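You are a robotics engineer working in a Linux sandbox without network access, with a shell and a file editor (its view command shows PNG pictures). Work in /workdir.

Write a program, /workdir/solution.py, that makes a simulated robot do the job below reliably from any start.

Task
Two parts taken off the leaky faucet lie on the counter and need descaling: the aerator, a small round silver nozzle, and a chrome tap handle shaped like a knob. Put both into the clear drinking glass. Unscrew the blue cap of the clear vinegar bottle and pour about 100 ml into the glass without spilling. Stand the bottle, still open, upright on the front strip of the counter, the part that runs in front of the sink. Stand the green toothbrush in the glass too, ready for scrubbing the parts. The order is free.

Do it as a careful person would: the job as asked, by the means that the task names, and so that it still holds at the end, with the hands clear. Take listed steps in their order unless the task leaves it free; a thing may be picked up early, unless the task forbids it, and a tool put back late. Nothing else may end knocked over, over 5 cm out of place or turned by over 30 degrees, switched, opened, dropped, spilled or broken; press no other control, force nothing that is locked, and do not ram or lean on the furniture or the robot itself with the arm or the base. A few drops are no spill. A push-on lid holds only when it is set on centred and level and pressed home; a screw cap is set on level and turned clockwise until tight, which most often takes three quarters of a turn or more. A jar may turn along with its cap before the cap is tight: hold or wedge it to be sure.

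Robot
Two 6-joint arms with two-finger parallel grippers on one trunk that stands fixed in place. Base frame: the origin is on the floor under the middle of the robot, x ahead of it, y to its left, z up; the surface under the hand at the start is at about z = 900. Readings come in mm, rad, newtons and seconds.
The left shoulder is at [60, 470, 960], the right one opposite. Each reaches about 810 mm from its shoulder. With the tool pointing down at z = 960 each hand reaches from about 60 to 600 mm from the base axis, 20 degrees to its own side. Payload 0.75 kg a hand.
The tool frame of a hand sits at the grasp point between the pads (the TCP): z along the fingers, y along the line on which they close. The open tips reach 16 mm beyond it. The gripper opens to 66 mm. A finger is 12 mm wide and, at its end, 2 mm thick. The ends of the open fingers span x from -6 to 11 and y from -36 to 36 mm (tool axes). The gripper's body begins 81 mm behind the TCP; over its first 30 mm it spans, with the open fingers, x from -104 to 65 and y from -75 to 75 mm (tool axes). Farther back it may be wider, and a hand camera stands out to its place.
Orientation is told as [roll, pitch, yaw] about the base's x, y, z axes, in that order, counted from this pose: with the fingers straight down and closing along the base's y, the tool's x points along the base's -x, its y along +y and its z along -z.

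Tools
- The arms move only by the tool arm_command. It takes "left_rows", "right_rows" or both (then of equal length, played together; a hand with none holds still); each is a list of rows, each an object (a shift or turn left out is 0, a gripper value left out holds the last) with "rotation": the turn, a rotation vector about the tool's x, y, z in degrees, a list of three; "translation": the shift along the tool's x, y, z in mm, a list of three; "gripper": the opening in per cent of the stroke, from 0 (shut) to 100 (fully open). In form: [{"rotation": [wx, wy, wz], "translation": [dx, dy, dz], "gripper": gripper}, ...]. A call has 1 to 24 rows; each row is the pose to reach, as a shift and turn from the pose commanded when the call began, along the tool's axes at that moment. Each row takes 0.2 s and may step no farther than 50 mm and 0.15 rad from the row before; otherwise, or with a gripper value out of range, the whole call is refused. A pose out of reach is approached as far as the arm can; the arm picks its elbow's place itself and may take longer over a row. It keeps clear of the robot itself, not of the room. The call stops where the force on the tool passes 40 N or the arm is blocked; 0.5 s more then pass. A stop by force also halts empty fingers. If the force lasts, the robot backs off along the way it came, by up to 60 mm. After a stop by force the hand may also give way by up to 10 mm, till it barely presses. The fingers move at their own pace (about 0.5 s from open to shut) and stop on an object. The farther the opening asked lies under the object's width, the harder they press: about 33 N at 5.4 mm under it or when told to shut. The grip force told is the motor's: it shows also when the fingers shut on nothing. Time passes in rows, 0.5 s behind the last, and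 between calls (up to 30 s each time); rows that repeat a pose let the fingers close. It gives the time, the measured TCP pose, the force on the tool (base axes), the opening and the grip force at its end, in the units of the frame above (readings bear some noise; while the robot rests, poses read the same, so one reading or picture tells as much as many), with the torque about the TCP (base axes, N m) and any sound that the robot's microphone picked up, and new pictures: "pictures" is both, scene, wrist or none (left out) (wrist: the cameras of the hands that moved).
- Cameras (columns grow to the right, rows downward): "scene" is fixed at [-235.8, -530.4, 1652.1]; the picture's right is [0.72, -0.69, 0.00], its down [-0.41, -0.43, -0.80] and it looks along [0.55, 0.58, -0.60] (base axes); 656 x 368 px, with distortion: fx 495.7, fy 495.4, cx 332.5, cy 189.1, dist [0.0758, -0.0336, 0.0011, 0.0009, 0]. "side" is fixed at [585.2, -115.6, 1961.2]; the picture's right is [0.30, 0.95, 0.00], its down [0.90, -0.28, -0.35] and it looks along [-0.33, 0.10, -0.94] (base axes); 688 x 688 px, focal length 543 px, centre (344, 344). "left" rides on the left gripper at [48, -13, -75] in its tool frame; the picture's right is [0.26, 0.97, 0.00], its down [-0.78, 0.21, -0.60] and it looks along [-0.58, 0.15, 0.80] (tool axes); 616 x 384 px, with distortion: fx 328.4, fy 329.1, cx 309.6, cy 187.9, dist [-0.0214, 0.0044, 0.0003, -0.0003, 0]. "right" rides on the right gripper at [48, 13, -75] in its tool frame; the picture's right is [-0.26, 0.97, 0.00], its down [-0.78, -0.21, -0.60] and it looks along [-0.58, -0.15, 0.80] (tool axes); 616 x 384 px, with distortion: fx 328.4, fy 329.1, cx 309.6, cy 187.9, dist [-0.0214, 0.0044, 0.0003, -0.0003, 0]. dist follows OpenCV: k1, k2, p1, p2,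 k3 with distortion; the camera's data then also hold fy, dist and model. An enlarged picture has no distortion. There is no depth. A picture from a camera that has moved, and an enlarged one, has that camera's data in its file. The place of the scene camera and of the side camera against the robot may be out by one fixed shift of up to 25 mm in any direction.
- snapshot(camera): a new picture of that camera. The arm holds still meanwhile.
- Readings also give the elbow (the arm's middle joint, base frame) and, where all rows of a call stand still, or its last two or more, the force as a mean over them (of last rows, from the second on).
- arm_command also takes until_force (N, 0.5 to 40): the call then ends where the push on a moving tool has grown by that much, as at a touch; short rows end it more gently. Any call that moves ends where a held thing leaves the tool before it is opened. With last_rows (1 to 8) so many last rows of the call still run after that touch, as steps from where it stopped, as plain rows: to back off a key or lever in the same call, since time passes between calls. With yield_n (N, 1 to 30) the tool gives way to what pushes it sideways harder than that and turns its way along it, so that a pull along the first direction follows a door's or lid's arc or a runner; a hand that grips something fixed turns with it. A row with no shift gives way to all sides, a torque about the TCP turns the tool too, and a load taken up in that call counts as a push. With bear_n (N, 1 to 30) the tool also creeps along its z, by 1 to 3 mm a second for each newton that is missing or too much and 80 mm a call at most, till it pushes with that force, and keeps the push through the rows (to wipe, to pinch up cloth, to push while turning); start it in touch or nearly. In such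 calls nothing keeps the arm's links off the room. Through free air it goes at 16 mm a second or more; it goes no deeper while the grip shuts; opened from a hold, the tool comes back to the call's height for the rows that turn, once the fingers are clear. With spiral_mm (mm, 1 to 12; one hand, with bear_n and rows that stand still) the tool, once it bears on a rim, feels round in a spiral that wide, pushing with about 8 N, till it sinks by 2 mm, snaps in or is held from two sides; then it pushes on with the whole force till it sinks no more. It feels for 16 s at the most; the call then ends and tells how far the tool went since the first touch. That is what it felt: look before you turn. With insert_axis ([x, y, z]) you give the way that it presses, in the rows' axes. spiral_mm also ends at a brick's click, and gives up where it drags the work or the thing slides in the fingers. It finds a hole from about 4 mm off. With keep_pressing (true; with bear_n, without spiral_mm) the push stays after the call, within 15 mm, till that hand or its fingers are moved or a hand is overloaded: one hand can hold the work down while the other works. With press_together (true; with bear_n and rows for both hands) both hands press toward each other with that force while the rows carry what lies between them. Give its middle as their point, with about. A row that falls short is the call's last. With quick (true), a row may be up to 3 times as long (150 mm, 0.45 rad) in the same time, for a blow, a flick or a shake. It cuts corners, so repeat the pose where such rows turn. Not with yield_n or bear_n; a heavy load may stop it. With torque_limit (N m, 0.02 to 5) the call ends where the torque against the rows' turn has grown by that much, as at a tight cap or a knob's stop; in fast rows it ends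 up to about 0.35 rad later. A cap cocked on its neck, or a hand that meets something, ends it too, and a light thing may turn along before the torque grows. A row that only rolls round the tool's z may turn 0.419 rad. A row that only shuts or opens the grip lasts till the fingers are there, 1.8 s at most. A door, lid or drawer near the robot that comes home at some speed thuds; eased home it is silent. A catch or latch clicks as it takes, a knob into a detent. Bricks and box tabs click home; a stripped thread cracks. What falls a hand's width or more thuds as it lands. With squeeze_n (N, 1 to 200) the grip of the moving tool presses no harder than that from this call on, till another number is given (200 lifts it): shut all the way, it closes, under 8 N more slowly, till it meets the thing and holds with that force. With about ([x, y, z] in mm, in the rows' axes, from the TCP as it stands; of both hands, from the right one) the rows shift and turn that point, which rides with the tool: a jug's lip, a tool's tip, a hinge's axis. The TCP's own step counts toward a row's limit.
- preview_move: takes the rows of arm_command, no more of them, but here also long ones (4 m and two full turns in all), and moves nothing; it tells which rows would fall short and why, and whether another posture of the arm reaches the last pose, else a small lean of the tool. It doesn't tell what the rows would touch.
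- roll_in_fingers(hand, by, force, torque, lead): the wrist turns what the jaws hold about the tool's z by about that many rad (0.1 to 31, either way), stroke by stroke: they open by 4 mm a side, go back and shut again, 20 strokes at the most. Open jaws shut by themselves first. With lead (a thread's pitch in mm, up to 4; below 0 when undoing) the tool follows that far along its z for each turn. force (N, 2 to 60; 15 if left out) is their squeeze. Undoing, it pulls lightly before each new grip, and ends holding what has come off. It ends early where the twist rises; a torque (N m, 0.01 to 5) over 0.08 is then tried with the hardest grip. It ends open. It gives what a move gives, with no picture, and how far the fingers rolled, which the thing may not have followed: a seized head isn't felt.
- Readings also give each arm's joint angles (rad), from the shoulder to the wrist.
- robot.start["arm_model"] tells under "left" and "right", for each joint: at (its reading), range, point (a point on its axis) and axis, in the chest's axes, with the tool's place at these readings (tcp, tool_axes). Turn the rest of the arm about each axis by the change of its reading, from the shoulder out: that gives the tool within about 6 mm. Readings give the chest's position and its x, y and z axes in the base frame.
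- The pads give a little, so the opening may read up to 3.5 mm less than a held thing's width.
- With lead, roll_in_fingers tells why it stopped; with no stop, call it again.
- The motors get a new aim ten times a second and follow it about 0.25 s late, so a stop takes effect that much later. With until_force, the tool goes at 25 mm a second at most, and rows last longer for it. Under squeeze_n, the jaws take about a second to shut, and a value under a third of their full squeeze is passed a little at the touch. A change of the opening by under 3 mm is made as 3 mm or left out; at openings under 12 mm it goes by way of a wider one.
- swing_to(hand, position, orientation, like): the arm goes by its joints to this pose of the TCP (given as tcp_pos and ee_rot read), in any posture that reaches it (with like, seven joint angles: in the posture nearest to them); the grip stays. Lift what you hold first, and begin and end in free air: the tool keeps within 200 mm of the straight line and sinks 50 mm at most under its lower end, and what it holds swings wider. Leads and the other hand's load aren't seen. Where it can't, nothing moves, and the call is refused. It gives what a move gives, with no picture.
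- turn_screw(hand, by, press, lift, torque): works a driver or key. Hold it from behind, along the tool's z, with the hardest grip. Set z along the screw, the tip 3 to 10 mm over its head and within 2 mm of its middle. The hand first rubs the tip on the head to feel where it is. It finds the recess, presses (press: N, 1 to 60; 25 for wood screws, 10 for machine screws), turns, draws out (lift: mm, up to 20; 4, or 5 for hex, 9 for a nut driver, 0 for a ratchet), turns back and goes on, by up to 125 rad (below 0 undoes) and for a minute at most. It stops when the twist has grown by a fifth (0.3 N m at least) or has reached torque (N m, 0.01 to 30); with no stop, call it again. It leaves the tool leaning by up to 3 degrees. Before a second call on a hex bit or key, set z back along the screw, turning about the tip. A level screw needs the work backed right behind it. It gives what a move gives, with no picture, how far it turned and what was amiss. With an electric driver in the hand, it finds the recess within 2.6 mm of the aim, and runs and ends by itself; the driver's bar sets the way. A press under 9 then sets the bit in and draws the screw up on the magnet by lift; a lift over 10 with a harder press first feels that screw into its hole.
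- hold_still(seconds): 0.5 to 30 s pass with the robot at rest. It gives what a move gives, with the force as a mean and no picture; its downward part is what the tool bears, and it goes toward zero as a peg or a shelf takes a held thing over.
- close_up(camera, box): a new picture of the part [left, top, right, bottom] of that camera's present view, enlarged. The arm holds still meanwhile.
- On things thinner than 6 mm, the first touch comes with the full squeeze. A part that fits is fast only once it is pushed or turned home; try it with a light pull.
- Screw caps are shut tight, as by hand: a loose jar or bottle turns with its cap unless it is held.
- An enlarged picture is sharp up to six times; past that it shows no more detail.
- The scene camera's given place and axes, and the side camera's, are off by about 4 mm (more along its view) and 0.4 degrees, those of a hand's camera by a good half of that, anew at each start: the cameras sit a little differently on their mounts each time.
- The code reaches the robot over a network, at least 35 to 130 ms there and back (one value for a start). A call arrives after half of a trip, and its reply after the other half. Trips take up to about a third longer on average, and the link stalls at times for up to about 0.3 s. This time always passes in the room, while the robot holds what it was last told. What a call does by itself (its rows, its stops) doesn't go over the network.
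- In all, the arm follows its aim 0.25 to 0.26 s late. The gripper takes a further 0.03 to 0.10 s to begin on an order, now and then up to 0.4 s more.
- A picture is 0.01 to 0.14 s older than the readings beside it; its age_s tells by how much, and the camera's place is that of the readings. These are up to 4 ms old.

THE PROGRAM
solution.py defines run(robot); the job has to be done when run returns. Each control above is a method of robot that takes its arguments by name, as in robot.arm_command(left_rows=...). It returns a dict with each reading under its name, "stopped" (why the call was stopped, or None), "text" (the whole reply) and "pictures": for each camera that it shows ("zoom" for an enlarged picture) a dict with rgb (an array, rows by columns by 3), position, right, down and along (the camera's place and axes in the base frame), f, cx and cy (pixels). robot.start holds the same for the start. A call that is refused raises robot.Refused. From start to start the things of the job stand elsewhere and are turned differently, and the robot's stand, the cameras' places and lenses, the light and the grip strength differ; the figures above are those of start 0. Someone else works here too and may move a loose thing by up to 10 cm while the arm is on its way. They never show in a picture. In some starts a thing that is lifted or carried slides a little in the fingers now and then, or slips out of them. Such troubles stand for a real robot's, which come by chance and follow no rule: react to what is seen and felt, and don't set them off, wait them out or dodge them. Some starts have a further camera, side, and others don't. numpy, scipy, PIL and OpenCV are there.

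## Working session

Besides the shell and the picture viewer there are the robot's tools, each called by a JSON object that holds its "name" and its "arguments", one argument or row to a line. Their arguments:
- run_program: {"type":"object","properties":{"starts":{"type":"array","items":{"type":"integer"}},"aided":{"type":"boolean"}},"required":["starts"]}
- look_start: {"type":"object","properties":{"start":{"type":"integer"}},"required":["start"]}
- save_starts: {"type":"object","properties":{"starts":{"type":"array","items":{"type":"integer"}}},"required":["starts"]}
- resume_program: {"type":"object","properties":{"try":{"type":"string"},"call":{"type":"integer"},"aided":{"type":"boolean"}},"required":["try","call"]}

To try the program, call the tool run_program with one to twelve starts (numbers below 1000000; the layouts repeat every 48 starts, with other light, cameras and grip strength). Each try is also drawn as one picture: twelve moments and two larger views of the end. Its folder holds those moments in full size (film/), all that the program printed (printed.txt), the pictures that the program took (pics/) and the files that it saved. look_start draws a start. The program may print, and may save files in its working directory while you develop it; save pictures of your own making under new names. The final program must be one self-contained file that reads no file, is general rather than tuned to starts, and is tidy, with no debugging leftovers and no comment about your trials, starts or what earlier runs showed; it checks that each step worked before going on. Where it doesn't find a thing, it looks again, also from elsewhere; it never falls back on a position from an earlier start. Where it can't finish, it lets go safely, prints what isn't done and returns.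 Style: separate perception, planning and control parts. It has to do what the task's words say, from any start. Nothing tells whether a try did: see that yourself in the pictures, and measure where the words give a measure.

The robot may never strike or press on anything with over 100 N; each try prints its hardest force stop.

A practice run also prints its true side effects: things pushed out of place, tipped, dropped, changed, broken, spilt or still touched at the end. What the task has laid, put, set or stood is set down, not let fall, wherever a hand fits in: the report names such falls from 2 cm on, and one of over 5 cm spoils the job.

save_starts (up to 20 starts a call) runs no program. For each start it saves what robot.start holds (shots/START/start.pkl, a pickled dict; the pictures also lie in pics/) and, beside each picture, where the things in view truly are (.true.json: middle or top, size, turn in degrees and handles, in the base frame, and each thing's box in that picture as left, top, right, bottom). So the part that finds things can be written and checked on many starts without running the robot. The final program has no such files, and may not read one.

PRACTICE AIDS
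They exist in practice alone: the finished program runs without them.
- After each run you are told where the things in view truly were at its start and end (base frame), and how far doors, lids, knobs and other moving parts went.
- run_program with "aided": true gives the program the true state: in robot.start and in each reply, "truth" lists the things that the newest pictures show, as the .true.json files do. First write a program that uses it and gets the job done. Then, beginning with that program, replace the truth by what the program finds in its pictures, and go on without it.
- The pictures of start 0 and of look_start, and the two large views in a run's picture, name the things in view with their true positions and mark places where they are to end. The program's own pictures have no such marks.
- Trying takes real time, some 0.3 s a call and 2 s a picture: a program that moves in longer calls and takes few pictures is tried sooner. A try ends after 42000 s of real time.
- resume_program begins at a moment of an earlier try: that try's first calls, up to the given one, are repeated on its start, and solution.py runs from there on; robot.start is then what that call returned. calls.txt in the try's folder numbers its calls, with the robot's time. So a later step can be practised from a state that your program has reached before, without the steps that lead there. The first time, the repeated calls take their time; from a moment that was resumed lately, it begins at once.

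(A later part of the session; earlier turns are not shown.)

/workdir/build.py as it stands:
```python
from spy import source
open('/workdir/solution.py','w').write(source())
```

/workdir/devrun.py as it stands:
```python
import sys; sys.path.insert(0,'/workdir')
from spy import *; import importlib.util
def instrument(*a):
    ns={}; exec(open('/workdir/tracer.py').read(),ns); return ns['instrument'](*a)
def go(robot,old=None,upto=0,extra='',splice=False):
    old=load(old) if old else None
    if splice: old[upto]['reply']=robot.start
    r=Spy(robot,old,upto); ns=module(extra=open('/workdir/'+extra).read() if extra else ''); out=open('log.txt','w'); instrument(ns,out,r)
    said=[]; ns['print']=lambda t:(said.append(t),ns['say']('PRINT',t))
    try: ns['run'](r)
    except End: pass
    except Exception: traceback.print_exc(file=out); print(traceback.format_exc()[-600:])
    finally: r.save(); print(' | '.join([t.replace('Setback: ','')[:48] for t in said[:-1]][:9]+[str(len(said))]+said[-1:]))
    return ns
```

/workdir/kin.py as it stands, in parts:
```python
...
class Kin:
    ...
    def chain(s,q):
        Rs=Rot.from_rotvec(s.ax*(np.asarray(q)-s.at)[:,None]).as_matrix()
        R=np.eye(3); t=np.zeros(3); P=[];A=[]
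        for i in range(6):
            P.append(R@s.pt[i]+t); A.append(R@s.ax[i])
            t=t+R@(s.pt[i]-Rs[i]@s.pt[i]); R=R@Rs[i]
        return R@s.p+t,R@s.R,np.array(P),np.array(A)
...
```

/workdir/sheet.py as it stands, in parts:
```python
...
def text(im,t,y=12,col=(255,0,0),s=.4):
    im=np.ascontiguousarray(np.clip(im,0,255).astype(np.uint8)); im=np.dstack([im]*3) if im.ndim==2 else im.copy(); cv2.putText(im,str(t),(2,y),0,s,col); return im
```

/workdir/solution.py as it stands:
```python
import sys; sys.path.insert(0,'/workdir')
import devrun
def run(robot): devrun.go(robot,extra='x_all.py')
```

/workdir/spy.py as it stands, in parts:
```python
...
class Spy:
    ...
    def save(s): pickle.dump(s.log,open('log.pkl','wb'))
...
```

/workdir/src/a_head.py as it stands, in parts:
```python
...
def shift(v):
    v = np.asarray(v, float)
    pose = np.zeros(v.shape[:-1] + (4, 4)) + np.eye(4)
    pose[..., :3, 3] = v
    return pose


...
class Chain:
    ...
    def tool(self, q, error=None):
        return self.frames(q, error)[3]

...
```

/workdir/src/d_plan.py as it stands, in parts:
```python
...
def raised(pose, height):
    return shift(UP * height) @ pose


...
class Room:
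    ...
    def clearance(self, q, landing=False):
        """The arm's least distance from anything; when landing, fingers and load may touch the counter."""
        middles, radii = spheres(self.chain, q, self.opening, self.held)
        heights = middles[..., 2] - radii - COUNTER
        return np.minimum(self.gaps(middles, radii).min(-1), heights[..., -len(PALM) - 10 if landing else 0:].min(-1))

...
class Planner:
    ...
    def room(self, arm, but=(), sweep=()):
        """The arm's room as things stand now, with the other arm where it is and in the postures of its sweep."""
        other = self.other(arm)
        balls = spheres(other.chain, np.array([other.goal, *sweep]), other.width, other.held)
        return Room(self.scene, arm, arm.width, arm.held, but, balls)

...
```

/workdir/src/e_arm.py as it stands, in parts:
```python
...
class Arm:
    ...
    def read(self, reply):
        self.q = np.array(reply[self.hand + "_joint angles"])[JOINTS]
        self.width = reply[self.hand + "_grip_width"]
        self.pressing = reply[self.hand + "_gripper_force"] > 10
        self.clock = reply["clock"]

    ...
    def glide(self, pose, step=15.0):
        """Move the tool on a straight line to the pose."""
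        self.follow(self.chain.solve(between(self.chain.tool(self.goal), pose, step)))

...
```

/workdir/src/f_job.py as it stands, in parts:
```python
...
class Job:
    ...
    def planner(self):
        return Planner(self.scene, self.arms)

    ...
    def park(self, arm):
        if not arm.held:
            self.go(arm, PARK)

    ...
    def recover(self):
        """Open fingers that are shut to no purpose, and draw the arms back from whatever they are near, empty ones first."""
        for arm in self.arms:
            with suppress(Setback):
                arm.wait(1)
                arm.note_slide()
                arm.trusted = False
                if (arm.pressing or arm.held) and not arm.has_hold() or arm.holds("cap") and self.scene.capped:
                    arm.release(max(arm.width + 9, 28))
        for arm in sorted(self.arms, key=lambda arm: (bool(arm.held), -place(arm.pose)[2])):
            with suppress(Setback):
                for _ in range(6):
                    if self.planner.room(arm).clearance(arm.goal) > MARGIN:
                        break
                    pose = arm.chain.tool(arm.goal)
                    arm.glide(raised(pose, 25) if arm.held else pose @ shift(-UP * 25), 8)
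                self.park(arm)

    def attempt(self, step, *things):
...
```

```bash
cd /workdir && cp -r src src_old7 && python - <<'E'
p='src/f_job.py'
s=open(p).read()
old='''                for _ in range(6):
                    if self.planner.room(arm).clearance(arm.goal) > MARGIN:
                        break
                    pose = arm.chain.tool(arm.goal)
                    arm.glide(raised(pose, 25) if arm.held else pose @ shift(-UP * 25), 8)
                self.park(arm)
'''
new='''                self.draw_back(arm)
                self.park(arm)

    def draw_back(self, arm):
        """Get the hand out of a tight place; a load goes up some way farther, as it may hang lower than believed."""
        for steps in range(6):
            pose = arm.chain.tool(arm.goal)
            if self.planner.room(arm).clearance(arm.goal) > MARGIN:
                if arm.held and steps:
                    arm.glide(raised(pose, 50), 8)
                return
            arm.glide(raised(pose, 25) if arm.held else pose @ shift(-UP * 25), 8)
'''
assert old in s
open(p,'w').write(s.replace(old,new))
E
python build.py && python -c "import ast;ast.parse(open('solution.py').read())" && awk 'length>125' solution.py | head; wc -l solution.py; head -40 solution.py; cat spy.py
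```

```text
2137 solution.py
"""Descaling job: vinegar, two faucet parts and a toothbrush go into a drinking glass.

The program has four parts. Perception finds the things in the hand cameras' pictures and
calibrates the arms on them. Planning picks hands, grasps and paths that keep clear of what
stands on the counter. Control moves the soft arms. The job strings these together and checks
each step. Lengths are in mm, angles in rad, poses are 4 x 4 matrices in the base frame.
"""
import copy
import itertools
import warnings
from collections import namedtuple
from contextlib import suppress
from functools import cached_property, lru_cache, partial

import cv2
import numpy as np
from scipy import ndimage
from scipy.optimize import least_squares
from scipy.spatial import cKDTree
from scipy.spatial.distance import cdist
from scipy.spatial.transform import Rotation

deg = np.radians

COUNTER = 900.0
OPEN = 66.0
PAD = np.array([3.0, 0.0, 12.0])    # the point between the fingertips, in the tool's frame

# Solids of revolution are given as (height, radius) rows.
GLASS = np.array([(0, 31.0), (110, 36.0)])
GLASS_WALL = 2.7
GLASS_FLOOR = COUNTER + 15.5
RIM = COUNTER + 110
BOTTLE = np.array([(0, 32.5), (135, 32.5), (145, 31), (157, 25.7), (167, 21.5), (177, 17.5), (187, 14.3),
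                   (199, 14.3), (200, 16), (221, 16)])
CAP = np.array([(0, 16.0), (15, 16.0), (16, 15.0)])
AERATOR = np.array([(0, 12.5), (10, 12.5)])
KNOB = np.array([(0, 19.0), (40, 16.0), (48, 15.0)])
FIN = 29.0              # the knob's pointer, from its axis
BRUSH = (-58.0, 132.0)  # the toothbrush's tail and head, from the middle of its green grip
"""dev: logs every call of a run, and replays logged calls"""
import pickle,time,builtins,traceback,glob,os,numpy as np
np.set_printoptions(precision=1,suppress=True,linewidth=170)
def source(parts='*'):
    return ''.join(open(f).read() for f in sorted(glob.glob('/workdir/src/%s_*.py'%parts)))
def module(parts='*',extra=''):
    ns={'__name__':'sol'}; path='/tmp/sol_%d.py'%os.getpid(); open(path,'w').write(source(parts)+extra); exec(compile(open(path).read(),path,'exec'),ns); return ns
class End(BaseException): pass
class Spy:
    def __init__(s,robot,old=None,upto=0):
        s.robot=robot; s.old=old; s.upto=upto; s.start=old[0]['reply'] if old else robot.start; s.log=[dict(name='start',args={},reply=s.start)]
        s.Refused=robot.Refused if robot else type('Refused',(Exception,),{}); s.calls=0
    def __getattr__(s,name):
        def call(**k):
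            n=len(s.log)
            if s.old and s.calls<s.upto:
                if n>=len(s.old): raise End()
                e=s.old[n]
                if e['name']!=name: print('replay differs at',n,e['name'],name); raise End()
                r=e['reply']
            elif s.robot is None: raise End()
            else:
                try: r=getattr(s.robot,name)(**k)
                except s.Refused as err: r=str(err)
            s.log.append(dict(name=name,args=k,reply=r)); s.calls+=1
            if isinstance(r,str): raise s.Refused(r)
            return r
        return call
    def save(s): pickle.dump(s.log,open('log.pkl','wb'))
def load(run): return pickle.load(open(f'/workdir/runs/{run}/log.pkl','rb'))
```

{"name": "run_program", "arguments": {
  "starts": [1001,1102,1203,1304,1405,1506,1607,1708,1809,1910,2011,2112]
}}

```text
start 1001: the program ran to its end; ended at 555 s after 451 calls; force stops 0; side effects: none; picture: runs/048_start1001/film.png
truly, at the start (base frame, mm): aerator middle [492.0, -342.0, 905.0], turned 53.0 degrees; glass middle [644.0, -176.0, 955.0], turned -90.0 degrees; cold tap handle middle [513.0, -285.0, 924.0], turned -12.0 degrees; vinegar bottle middle [612.0, 23.0, 1009.0], turned -33.0 degrees; counter front strip top [585.0, -100.0, 900.0], turned -90.0 degrees; toothbrush middle [521.0, 306.0, 908.0], turned -167.0 degrees
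truly, at the end (base frame, mm): aerator middle [646.0, -172.0, 921.0], turned 28.0 degrees; glass middle [644.0, -176.0, 955.0], turned -90.0 degrees; cold tap handle middle [641.0, -181.0, 948.0], turned 26.0 degrees; vinegar bottle middle [654.0, -337.0, 1009.0], turned -71.0 degrees; counter front strip top [585.0, -100.0, 900.0], turned -90.0 degrees; toothbrush middle [660.0, -163.0, 1011.0], turned 143.0 degrees
truly, parts that move: top left unit drawer slides from 0 (shut) to 495 (open) mm: 0 at the start, 0 to 0 on the way, 0 at the end; second left unit drawer slides from 0 (shut) to 495 (open) mm: 0 at the start, 0 to 0 on the way, 0 at the end; right sink cupboard door turns from 0 (shut) to 100 (open) degrees: 0 at the start, 0 to 0 on the way, 0 at the end
The glass holds about 105 ml.
The job is done.

start 1102: the program ran to its end; ended at 485 s after 392 calls; force stops 0; side effects: none; picture: runs/048_start1102/film.png
truly, at the start (base frame, mm): aerator middle [351.0, -316.0, 905.0], turned 59.0 degrees; glass middle [417.0, -12.0, 955.0], turned -170.0 degrees; cold tap handle middle [368.0, -155.0, 924.0], turned -169.0 degrees; vinegar bottle middle [430.0, 89.0, 1009.0], turned -28.0 degrees; counter front strip top [435.0, -50.0, 900.0], turned -90.0 degrees; toothbrush middle [467.0, 156.0, 908.0], turned 178.0 degrees; scrubbing brush middle [578.0, 403.0, 942.0], turned -87.0 degrees; vinegar bottle cap middle [430.0, 89.0, 1113.0], turned -28.0 degrees
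truly, at the end (base frame, mm): aerator middle [415.0, 2.0, 921.0], turned 66.0 degrees; glass middle [418.0, -13.0, 955.0], turned -169.0 degrees; cold tap handle middle [422.0, -19.0, 945.0], turned -137.0 degrees; vinegar bottle middle [505.0, 76.0, 1009.0], turned 10.0 degrees; counter front strip top [435.0, -50.0, 900.0], turned -90.0 degrees; toothbrush middle [395.0, -26.0, 1012.0], turned -111.0 degrees
truly, parts that move: right unit drawer slides from 0 (shut) to 495 (open) mm: 0 at the start, 0 to 0 on the way, 0 at the end; right sink cupboard door turns from 0 (shut) to 100 (open) degrees: 0 at the start, 0 to 0 on the way, 0 at the end; left sink cupboard door turns from 0 (shut) to 100 (open) degrees: 0 at the start, 0 to 0 on the way, 0 at the end
The glass holds about 99 ml.
The job is done.

start 1203: the program ran to its end; ended at 596 s after 499 calls; force stops 0; side effects: none; picture: runs/048_start1203/film.png
truly, at the start (base frame, mm): aerator middle [465.0, -223.0, 905.0], turned 95.0 degrees; glass middle [466.0, -71.0, 955.0], turned -24.0 degrees; cold tap handle middle [384.0, -140.0, 924.0], turned -100.0 degrees; vinegar bottle middle [439.0, 97.0, 1009.0], turned -106.0 degrees; counter front strip top [435.0, -50.0, 900.0], turned -90.0 degrees; toothbrush middle [491.0, 215.0, 908.0], turned -29.0 degrees; scrubbing brush middle [555.0, 403.0, 942.0], turned -87.0 degrees; vinegar bottle cap middle [439.0, 97.0, 1113.0], turned -106.0 degrees
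truly, at the end (base frame, mm): aerator middle [475.0, -61.0, 921.0], turned 112.0 degrees; glass middle [466.0, -71.0, 955.0], turned -24.0 degrees; cold tap handle middle [461.0, -67.0, 945.0], turned -92.0 degrees; vinegar bottle middle [509.0, 70.0, 1009.0], turned -110.0 degrees; counter front strip top [435.0, -50.0, 900.0], turned -90.0 degrees; toothbrush middle [450.0, -90.0, 1001.0], turned -158.0 degrees
truly, parts that move: right unit drawer slides from 0 (shut) to 495 (open) mm: 0 at the start, 0 to 0 on the way, 0 at the end
The glass holds about 107 ml.
Setback: the left arm stopped: stopped in row 3 (left hand): the held thing left the tool; the commanded pose is now the measured one.
Setback: the left arm stopped: stopped in row 1 (left hand): the held thing left the tool; the commanded pose is now the measured one.
The job is done.

start 1304: the program ran to its end; ended at 537 s after 431 calls; force stops 0; side effects: none; picture: runs/048_start1304/film.png
truly, at the start (base frame, mm): aerator middle [310.0, -10.0, 905.0], turned 180.0 degrees; glass middle [468.0, -98.0, 955.0], turned 147.0 degrees; cold tap handle middle [309.0, -173.0, 924.0], turned -139.0 degrees; vinegar bottle middle [428.0, 212.0, 1009.0], turned -62.0 degrees; counter front strip top [385.0, 100.0, 900.0], turned -90.0 degrees; toothbrush middle [337.0, 382.0, 908.0], turned -39.0 degrees; vinegar bottle cap middle [428.0, 212.0, 1113.0], turned -62.0 degrees; scrubbing brush middle [506.0, 553.0, 942.0], turned -87.0 degrees
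truly, at the end (base frame, mm): aerator middle [483.0, -96.0, 921.0], turned 161.0 degrees; glass middle [468.0, -98.0, 955.0], turned 146.0 degrees; cold tap handle middle [466.0, -92.0, 944.0], turned -143.0 degrees; vinegar bottle middle [460.0, 220.0, 1009.0], turned -58.0 degrees; counter front strip top [385.0, 100.0, 900.0], turned -90.0 degrees; toothbrush middle [466.0, -99.0, 1008.0], turned 130.0 degrees
truly, parts that move: swing spout turns from -60 (shut) to 60 (open) degrees: 17 at the start, 17 to 17 on the way, 17 at the end; spout outlet turns from 0 (shut) to 0 (open) degrees: 0 at the start, 0 to 0 on the way, 0 at the end; right sink cupboard door turns from 0 (shut) to 100 (open) degrees: 0 at the start, 0 to 0 on the way, 0 at the end; left sink cupboard door turns from 0 (shut) to 100 (open) degrees: 0 at the start, 0 to 0 on the way, 0 at the end
The glass holds about 99 ml.
The job is done.

start 1405: the program ran to its end; ended at 513 s after 408 calls; force stops 0; side effects: none; picture: runs/048_start1405/film.png
truly, at the start (base frame, mm): aerator middle [541.0, -292.0, 905.0], turned -136.0 degrees; glass middle [553.0, -15.0, 955.0], turned 170.0 degrees; cold tap handle middle [508.0, -223.0, 924.0], turned 54.0 degrees; vinegar bottle middle [514.0, 110.0, 1009.0], turned -121.0 degrees; counter front strip top [485.0, -100.0, 900.0], turned -90.0 degrees; toothbrush middle [536.0, 295.0, 908.0], turned 93.0 degrees; scrubbing brush middle [660.0, 455.0, 942.0], turned -87.0 degrees; vinegar bottle cap middle [514.0, 110.0, 1113.0], turned -121.0 degrees
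truly, at the end (base frame, mm): aerator middle [565.0, -9.0, 921.0], turned -141.0 degrees; glass middle [553.0, -15.0, 955.0], turned 170.0 degrees; cold tap handle middle [547.0, -16.0, 947.0], turned 73.0 degrees; vinegar bottle middle [556.0, 107.0, 1009.0], turned -117.0 degrees; counter front strip top [485.0, -100.0, 900.0], turned -90.0 degrees; toothbrush middle [568.0, 1.0, 1021.0], turned 115.0 degrees
truly, parts that move: right unit drawer slides from 0 (shut) to 495 (open) mm: 0 at the start, 0 to 0 on the way, 0 at the end; spout outlet turns from 0 (shut) to 0 (open) degrees: 0 at the start, 0 to 0 on the way, 0 at the end; right sink cupboard door turns from 0 (shut) to 100 (open) degrees: 0 at the start, 0 to 0 on the way, 0 at the end; top left unit drawer slides from 0 (shut) to 495 (open) mm: 0 at the start, 0 to 0 on the way, 0 at the end
The glass holds about 107 ml.
The job is done.

start 1506: the program ran to its end; ended at 618 s after 474 calls; force stops 0; side effects: none; picture: runs/048_start1506/film.png
truly, at the start (base frame, mm): aerator middle [628.0, -374.0, 905.0], turned -122.0 degrees; glass middle [644.0, -103.0, 955.0], turned -109.0 degrees; cold tap handle middle [501.0, -132.0, 924.0], turned -15.0 degrees; vinegar bottle middle [540.0, 54.0, 1009.0], turned -141.0 degrees; counter front strip top [535.0, -150.0, 900.0], turned -90.0 degrees; toothbrush middle [490.0, 301.0, 908.0], turned 63.0 degrees
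truly, at the end (base frame, mm): aerator middle [648.0, -106.0, 921.0], turned -121.0 degrees; glass middle [644.0, -103.0, 955.0], turned -109.0 degrees; cold tap handle middle [638.0, -104.0, 948.0], turned 44.0 degrees; vinegar bottle middle [503.0, -304.0, 1009.0], turned -177.0 degrees; counter front strip top [535.0, -150.0, 900.0], turned -90.0 degrees; toothbrush middle [662.0, -87.0, 1011.0], turned 74.0 degrees
truly, parts that move: top left unit drawer slides from 0 (shut) to 495 (open) mm: 0 at the start, 0 to 0 on the way, 0 at the end; second left unit drawer slides from 0 (shut) to 495 (open) mm: 0 at the start, 0 to 0 on the way, 0 at the end; spout outlet turns from 0 (shut) to 0 (open) degrees: 0 at the start, 0 to 0 on the way, 0 at the end; swing spout turns from -60 (shut) to 60 (open) degrees: 17 at the start, 17 to 17 on the way, 17 at the end
The glass holds about 96 ml.
The job is done.

start 1607: the program ran to its end; ended at 608 s after 494 calls; force stops 0; side effects: none; picture: runs/048_start1607/film.png
truly, at the start (base frame, mm): aerator middle [323.0, -53.0, 905.0], turned -21.0 degrees; glass middle [451.0, -105.0, 955.0], turned 124.0 degrees; cold tap handle middle [378.0, -195.0, 924.0], turned -111.0 degrees; vinegar bottle middle [377.0, 209.0, 1009.0], turned 83.0 degrees; counter front strip top [385.0, 50.0, 900.0], turned -90.0 degrees; toothbrush middle [426.0, 496.0, 908.0], turned -125.0 degrees; vinegar bottle cap middle [377.0, 209.0, 1113.0], turned 83.0 degrees; scrubbing brush middle [560.0, 542.0, 942.0], turned -87.0 degrees
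truly, at the end (base frame, mm): aerator middle [436.0, -109.0, 921.0], turned -17.0 degrees; glass middle [450.0, -105.0, 955.0], turned 122.0 degrees; cold tap handle middle [449.0, -106.0, 947.0], turned -125.0 degrees; vinegar bottle middle [459.0, 231.0, 1009.0], turned 95.0 degrees; counter front strip top [385.0, 50.0, 900.0], turned -90.0 degrees; toothbrush middle [460.0, -120.0, 1011.0], turned 99.0 degrees
truly, parts that move: spout outlet turns from 0 (shut) to 0 (open) degrees: 0 at the start, 0 to 0 on the way, 0 at the end; swing spout turns from -60 (shut) to 60 (open) degrees: 17 at the start, 17 to 17 on the way, 17 at the end
The glass holds about 95 ml.
The job is done.

start 1708: the program ran to its end; ended at 586 s after 480 calls; force stops 0; side effects: none; picture: runs/048_start1708/film.png
truly, at the start (base frame, mm): aerator middle [535.0, -253.0, 905.0], turned -124.0 degrees; glass middle [405.0, 2.0, 955.0], turned -110.0 degrees; cold tap handle middle [398.0, -137.0, 924.0], turned 116.0 degrees; vinegar bottle middle [427.0, 100.0, 1009.0], turned -81.0 degrees; counter front strip top [435.0, -50.0, 900.0], turned -90.0 degrees; toothbrush middle [529.0, 180.0, 908.0], turned 75.0 degrees; scrubbing brush middle [610.0, 437.0, 942.0], turned -87.0 degrees; vinegar bottle cap middle [427.0, 100.0, 1113.0], turned -81.0 degrees
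truly, at the end (base frame, mm): aerator middle [409.0, 16.0, 921.0], turned -89.0 degrees; glass middle [405.0, 2.0, 955.0], turned -110.0 degrees; cold tap handle middle [405.0, -5.0, 946.0], turned -4.0 degrees; vinegar bottle middle [405.0, 126.0, 1009.0], turned -36.0 degrees; counter front strip top [435.0, -50.0, 900.0], turned -90.0 degrees; toothbrush middle [402.0, 7.0, 1019.0], turned -140.0 degrees
truly, parts that move: right unit drawer slides from 0 (shut) to 495 (open) mm: 0 at the start, 0 to 0 on the way, 0 at the end; spout outlet turns from 0 (shut) to 0 (open) degrees: 0 at the start, 0 to 0 on the way, 0 at the end
The glass holds about 111 ml.
Setback: the right arm stopped: stopped in row 6 (right hand): the held thing left the tool; the commanded pose is now the measured one.
The job is done.

start 1809: the program ran to its end; ended at 485 s after 397 calls; force stops 0; side effects: none; picture: runs/048_start1809/film.png
truly, at the start (base frame, mm): aerator middle [452.0, -241.0, 905.0], turned -58.0 degrees; glass middle [455.0, -108.0, 955.0], turned 136.0 degrees; cold tap handle middle [559.0, -205.0, 924.0], turned -99.0 degrees; vinegar bottle middle [485.0, 38.0, 1009.0], turned -7.0 degrees; counter front strip top [435.0, -150.0, 900.0], turned -90.0 degrees; toothbrush middle [493.0, 201.0, 908.0], turned 64.0 degrees; scrubbing brush middle [610.0, 419.0, 942.0], turned -87.0 degrees
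truly, at the end (base frame, mm): aerator middle [468.0, -101.0, 921.0], turned -36.0 degrees; glass middle [455.0, -108.0, 955.0], turned 136.0 degrees; cold tap handle middle [456.0, -109.0, 944.0], turned -96.0 degrees; vinegar bottle middle [504.0, 28.0, 1009.0], turned -6.0 degrees; counter front strip top [435.0, -150.0, 900.0], turned -90.0 degrees; toothbrush middle [478.0, -116.0, 1010.0], turned 38.0 degrees
truly, parts that move: right sink cupboard door turns from 0 (shut) to 100 (open) degrees: 0 at the start, 0 to 0 on the way, 0 at the end; swing spout turns from -60 (shut) to 60 (open) degrees: 17 at the start, 17 to 17 on the way, 17 at the end; top left unit drawer slides from 0 (shut) to 495 (open) mm: 0 at the start, 0 to 0 on the way, 0 at the end
The glass holds about 117 ml.
The job is done.

start 1910: the program ran to its end; ended at 484 s after 373 calls; force stops 0; side effects: none; picture: runs/048_start1910/film.png
truly, at the start (base frame, mm): aerator middle [505.0, -121.0, 905.0], turned 21.0 degrees; glass middle [480.0, -4.0, 955.0], turned 93.0 degrees; cold tap handle middle [401.0, -245.0, 924.0], turned -172.0 degrees; vinegar bottle middle [515.0, 100.0, 1009.0], turned -105.0 degrees; counter front strip top [485.0, -100.0, 900.0], turned -90.0 degrees; toothbrush middle [474.0, 212.0, 908.0], turned 169.0 degrees; scrubbing brush middle [660.0, 434.0, 942.0], turned -87.0 degrees; vinegar bottle cap middle [515.0, 100.0, 1113.0], turned -105.0 degrees
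truly, at the end (base frame, mm): aerator middle [475.0, -13.0, 921.0], turned 35.0 degrees; glass middle [480.0, -4.0, 955.0], turned 93.0 degrees; cold tap handle middle [473.0, -2.0, 947.0], turned -118.0 degrees; vinegar bottle middle [506.0, 108.0, 1009.0], turned -108.0 degrees; counter front strip top [485.0, -100.0, 900.0], turned -90.0 degrees; toothbrush middle [476.0, -3.0, 1007.0], turned 146.0 degrees
truly, parts that move: right sink cupboard door turns from 0 (shut) to 100 (open) degrees: 0 at the start, 0 to 0 on the way, 0 at the end; spout outlet turns from 0 (shut) to 0 (open) degrees: 0 at the start, 0 to 0 on the way, 0 at the end; left sink cupboard door turns from 0 (shut) to 100 (open) degrees: 0 at the start, 0 to 0 on the way, 0 at the end
The glass holds about 98 ml.
The job is done.

start 2011: the program ran to its end; ended at 485 s after 384 calls; force stops 0; side effects: none; picture: runs/048_start2011/film.png
truly, at the start (base frame, mm): aerator middle [327.0, -221.0, 905.0], turned 151.0 degrees; glass middle [407.0, -75.0, 955.0], turned -164.0 degrees; cold tap handle middle [309.0, -328.0, 924.0], turned 59.0 degrees; vinegar bottle middle [451.0, 59.0, 1009.0], turned -118.0 degrees; counter front strip top [385.0, -50.0, 900.0], turned -90.0 degrees; toothbrush middle [321.0, 345.0, 908.0], turned 78.0 degrees; scrubbing brush middle [483.0, 403.0, 942.0], turned -87.0 degrees; vinegar bottle cap middle [451.0, 59.0, 1113.0], turned -118.0 degrees
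truly, at the end (base frame, mm): aerator middle [418.0, -64.0, 921.0], turned 156.0 degrees; glass middle [407.0, -75.0, 955.0], turned -164.0 degrees; cold tap handle middle [404.0, -76.0, 947.0], turned 56.0 degrees; vinegar bottle middle [456.0, 186.0, 1009.0], turned -104.0 degrees; counter front strip top [385.0, -50.0, 900.0], turned -90.0 degrees; toothbrush middle [421.0, -95.0, 1011.0], turned -52.0 degrees
truly, parts that move: spout outlet turns from 0 (shut) to 0 (open) degrees: 0 at the start, 0 to 0 on the way, 0 at the end; swing spout turns from -60 (shut) to 60 (open) degrees: 17 at the start, 17 to 17 on the way, 17 at the end; right sink cupboard door turns from 0 (shut) to 100 (open) degrees: 0 at the start, 0 to 0 on the way, 0 at the end; top left unit drawer slides from 0 (shut) to 495 (open) mm: 0 at the start, 0 to 0 on the way, 0 at the end
The glass holds about 101 ml.
The job is done.

start 2112: the program ran to its end; ended at 502 s after 410 calls; force stops 0; side effects: none; picture: runs/048_start2112/film.png
truly, at the start (base frame, mm): aerator middle [295.0, -256.0, 905.0], turned 157.0 degrees; glass middle [434.0, -65.0, 955.0], turned -43.0 degrees; cold tap handle middle [427.0, -187.0, 924.0], turned 129.0 degrees; vinegar bottle middle [413.0, 64.0, 1009.0], turned -51.0 degrees; counter front strip top [385.0, -100.0, 900.0], turned -90.0 degrees; toothbrush middle [345.0, 217.0, 908.0], turned 114.0 degrees; scrubbing brush middle [560.0, 388.0, 942.0], turned -87.0 degrees; vinegar bottle cap middle [413.0, 64.0, 1113.0], turned -51.0 degrees
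truly, at the end (base frame, mm): aerator middle [443.0, -53.0, 921.0], turned 163.0 degrees; glass middle [434.0, -65.0, 955.0], turned -43.0 degrees; cold tap handle middle [429.0, -66.0, 946.0], turned 65.0 degrees; vinegar bottle middle [455.0, 77.0, 1009.0], turned -51.0 degrees; counter front strip top [385.0, -100.0, 900.0], turned -90.0 degrees; toothbrush middle [440.0, -68.0, 1009.0], turned 144.0 degrees
truly, parts that move: right sink cupboard door turns from 0 (shut) to 100 (open) degrees: 0 at the start, 0 to 0 on the way, 0 at the end; spout outlet turns from 0 (shut) to 0 (open) degrees: 0 at the start, 0 to 0 on the way, 0 at the end; left sink cupboard door turns from 0 (shut) to 100 (open) degrees: 0 at the start, 0 to 0 on the way, 0 at the end; top left unit drawer slides from 0 (shut) to 495 (open) mm: 0 at the start, 0 to 0 on the way, 0 at the end
The glass holds about 104 ml.
The job is done.
```

```bash
cd /workdir && cp solution.py solution_048.py && ls runs/048_start1809 runs/048_start1809/film && ls runs/048_start1809/pics | tail -30 && cat runs/048_start1203/printed.txt && grep -n "left the tool" -B3 -A3 runs/048_start1203/calls.txt | cut -c1-220 | head -40
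```

```text
runs/048_start1809:
calls.txt
film
film.png
pics
printed.txt
solution.py

runs/048_start1809/film:
00_0s.png
01_26s.png
02_51s.png
03_88s.png
04_110s.png
05_139s.png
06_163s.png
07_205s.png
08_254s.png
09_323s.png
10_399s.png
11_485s.png
258_zoom.json
258_zoom.png
260_zoom.json
260_zoom.png
286_zoom.json
286_zoom.png
288_zoom.json
288_zoom.png
294_zoom.json
294_zoom.png
306_zoom.json
306_zoom.png
310_zoom.json
310_zoom.png
327_zoom.json
327_zoom.png
333_zoom.json
333_zoom.png
339_zoom.json
339_zoom.png
349_zoom.json
349_zoom.png
354_zoom.json
354_zoom.png
391_zoom.json
391_zoom.png
395_zoom.json
395_zoom.png
433_zoom.json
433_zoom.png
The glass holds about 107 ml.
Setback: the left arm stopped: stopped in row 3 (left hand): the held thing left the tool; the commanded pose is now the measured one.
Setback: the left arm stopped: stopped in row 1 (left hand): the held thing left the tool; the commanded pose is now the measured one.
The job is done.
```

View /workdir/runs/048_start1809/film.png

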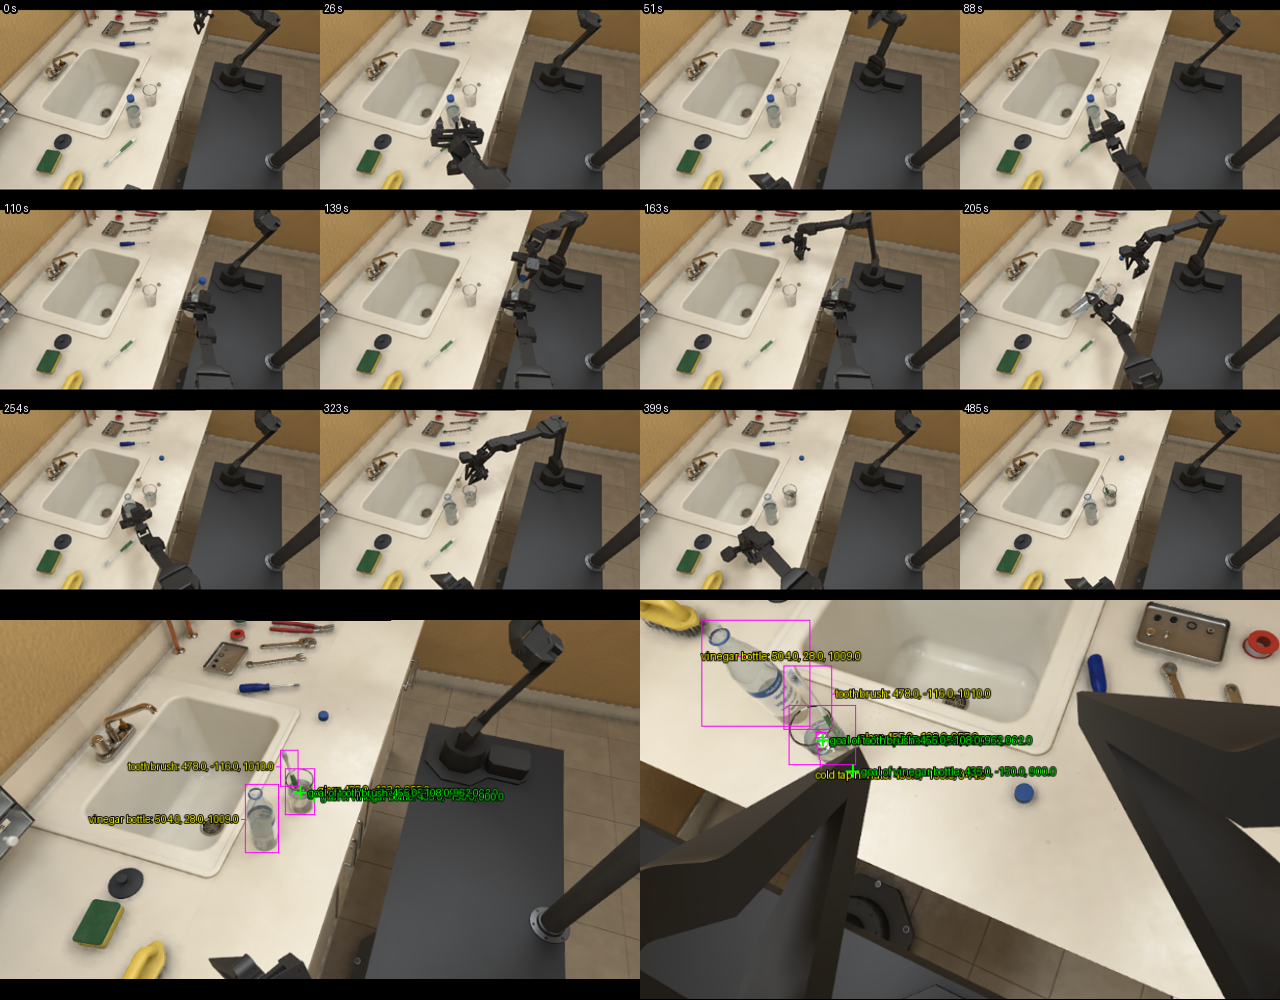

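View /workdir/runs/048_start1203/film.png

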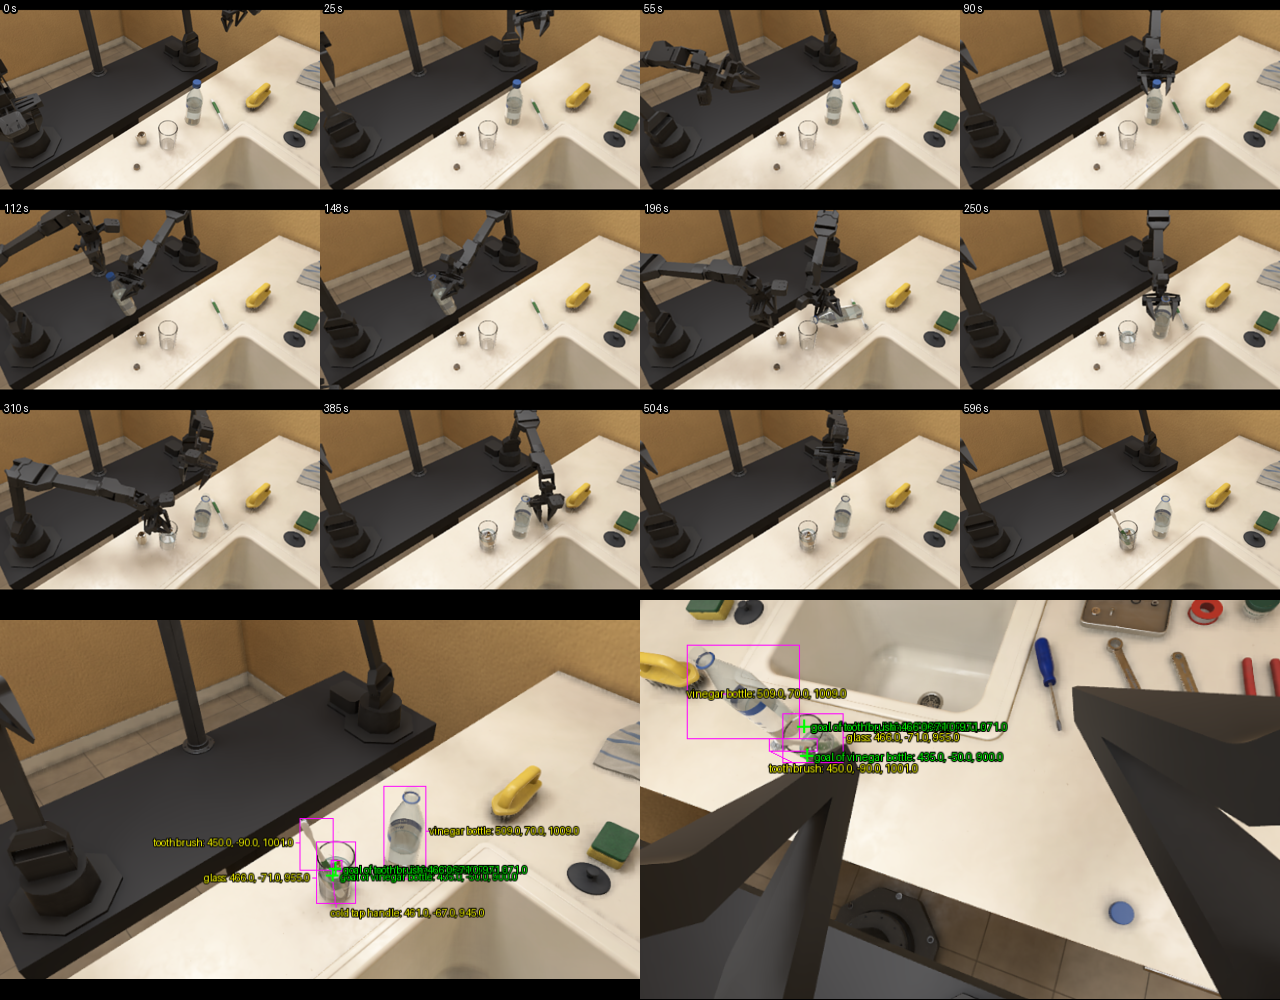

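```bash
cd /workdir && export OMP_NUM_THREADS=1 && python - <<'E'
import glob
from PIL import Image, ImageDraw
runs=sorted(glob.glob('runs/048_start*'))
W,H=427,253
sheet=Image.new('RGB',(W*3,H*4))
for i,r in enumerate(runs):
    im=Image.open(r+'/film.png').convert('RGB')
    last=sorted(glob.glob(r+'/film/*.png'))[-1]
    t=Image.open(last).convert('RGB'); t.thumbnail((W,H))
    ImageDraw.Draw(t).text((4,4),r[-4:],fill=(255,0,0))
    sheet.paste(t,((i%3)*W,(i//3)*H))
sheet.save('v/ends048.png')
E
head -5 runs/048_start1203/calls.txt | cut -c1-200; grep -n -i "stop\|left the" runs/048_start1203/calls.txt runs/048_start1708/calls.txt | cut -c1-200 | head; ls runs/048_start1809/pics | grep png | tr '\n' ' '; echo; ls runs/048_start1708/pics | grep png | tr '\n' ' '; echo; ls runs/048_start1203/pics | grep png | tr '\n' ' '; cmp solution.py runs/048_start1809/solution.py && echo same
```

```text
1 1.4 s swing_to
2 2.8 s hold_still
3 4.1 s swing_to
4 5.5 s hold_still
5 7.8 s swing_to
000_left.png 000_right.png 000_scene.png 000_side.png 008_left.png 012_left.png 015_left.png 019_left.png 022_left.png 026_left.png 029_left.png 033_left.png 036_left.png 040_right.png 043_right.png 047_right.png 051_right.png 054_right.png 058_right.png 061_right.png 065_right.png 068_right.png 077_zoom.png 083_zoom.png 107_zoom.png 111_zoom.png 159_zoom.png 163_zoom.png 165_zoom.png 167_zoom.png 169_zoom.png 171_zoom.png 173_zoom.png 175_zoom.png 177_zoom.png 179_zoom.png 181_zoom.png 184_zoom.png 186_zoom.png 188_zoom.png 190_zoom.png 192_zoom.png 194_zoom.png 196_zoom.png 198_zoom.png 200_zoom.png 202_zoom.png 204_zoom.png 206_zoom.png 209_zoom.png 211_zoom.png 213_zoom.png 215_zoom.png 217_zoom.png 219_zoom.png 221_zoom.png 226_zoom.png 251_zoom.png 258_zoom.png 260_zoom.png 286_zoom.png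 288_zoom.png 294_zoom.png 306_zoom.png 310_zoom.png 327_zoom.png 333_zoom.png 339_zoom.png 349_zoom.png 354_zoom.png 391_zoom.png 395_zoom.png 433_zoom.png 
000_left.png 000_right.png 000_scene.png 000_side.png 008_left.png 012_left.png 015_left.png 019_left.png 022_left.png 026_left.png 029_left.png 033_left.png 036_left.png 040_right.png 043_right.png 047_right.png 051_right.png 054_right.png 058_right.png 061_right.png 065_right.png 068_right.png 077_zoom.png 079_zoom.png 101_zoom.png 104_zoom.png 148_zoom.png 152_zoom.png 154_zoom.png 156_zoom.png 158_zoom.png 160_zoom.png 162_zoom.png 164_zoom.png 166_zoom.png 168_zoom.png 170_zoom.png 172_zoom.png 174_zoom.png 177_zoom.png 179_zoom.png 181_zoom.png 183_zoom.png 185_zoom.png 187_zoom.png 189_zoom.png 191_zoom.png 193_zoom.png 195_zoom.png 197_zoom.png 199_zoom.png 201_zoom.png 204_zoom.png 206_zoom.png 208_zoom.png 210_zoom.png 214_zoom.png 242_zoom.png 253_zoom.png 255_zoom.png 283_zoom.png 286_zoom.png 293_zoom.png 302_zoom.png 307_zoom.png 325_left.png 328_left.png 332_left.png 335_left.png 338_left.png 341_left.png 344_left.png 347_left.png 351_left.png 354_right.png 357_right.png 360_right.png 363_right.png 367_right.png 370_right.png 373_right.png 376_right.png 379_right.png 387_zoom.png 392_zoom.png 412_zoom.png 417_zoom.png 423_zoom.png 435_zoom.png 437_zoom.png 467_zoom.png 488_zoom.png 489_zoom.png 521_zoom.png 
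000_left.png 000_right.png 000_scene.png 000_side.png 008_left.png 012_left.png 015_left.png 019_left.png 022_left.png 026_left.png 029_left.png 033_left.png 036_left.png 040_right.png 043_right.png 047_right.png 051_right.png 054_right.png 058_right.png 061_right.png 065_right.png 068_right.png 075_zoom.png 077_zoom.png 102_zoom.png 105_zoom.png 155_zoom.png 159_zoom.png 161_zoom.png 163_zoom.png 165_zoom.png 167_zoom.png 169_zoom.png 171_zoom.png 173_zoom.png 175_zoom.png 177_zoom.png 180_zoom.png 182_zoom.png 184_zoom.png 186_zoom.png 188_zoom.png 190_zoom.png 192_zoom.png 194_zoom.png 196_zoom.png 198_zoom.png 200_zoom.png 202_zoom.png 205_zoom.png 207_zoom.png 209_zoom.png 211_zoom.png 213_zoom.png 217_zoom.png 246_zoom.png 256_zoom.png 261_zoom.png 290_zoom.png 295_zoom.png 302_zoom.png 308_zoom.png 314_zoom.png 331_zoom.png 336_zoom.png 343_zoom.png 350_zoom.png 354_zoom.png 380_zoom.png 383_left.png 386_left.png 389_left.png 392_left.png 395_left.png 399_left.png 402_left.png 405_left.png 408_left.png 411_right.png 414_right.png 417_right.png 421_right.png 424_right.png 427_right.png 430_right.png 433_right.png 436_right.png 440_zoom.png 445_zoom.png 481_zoom.png 485_zoom.png 536_zoom.png 543_zoom.png same
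```

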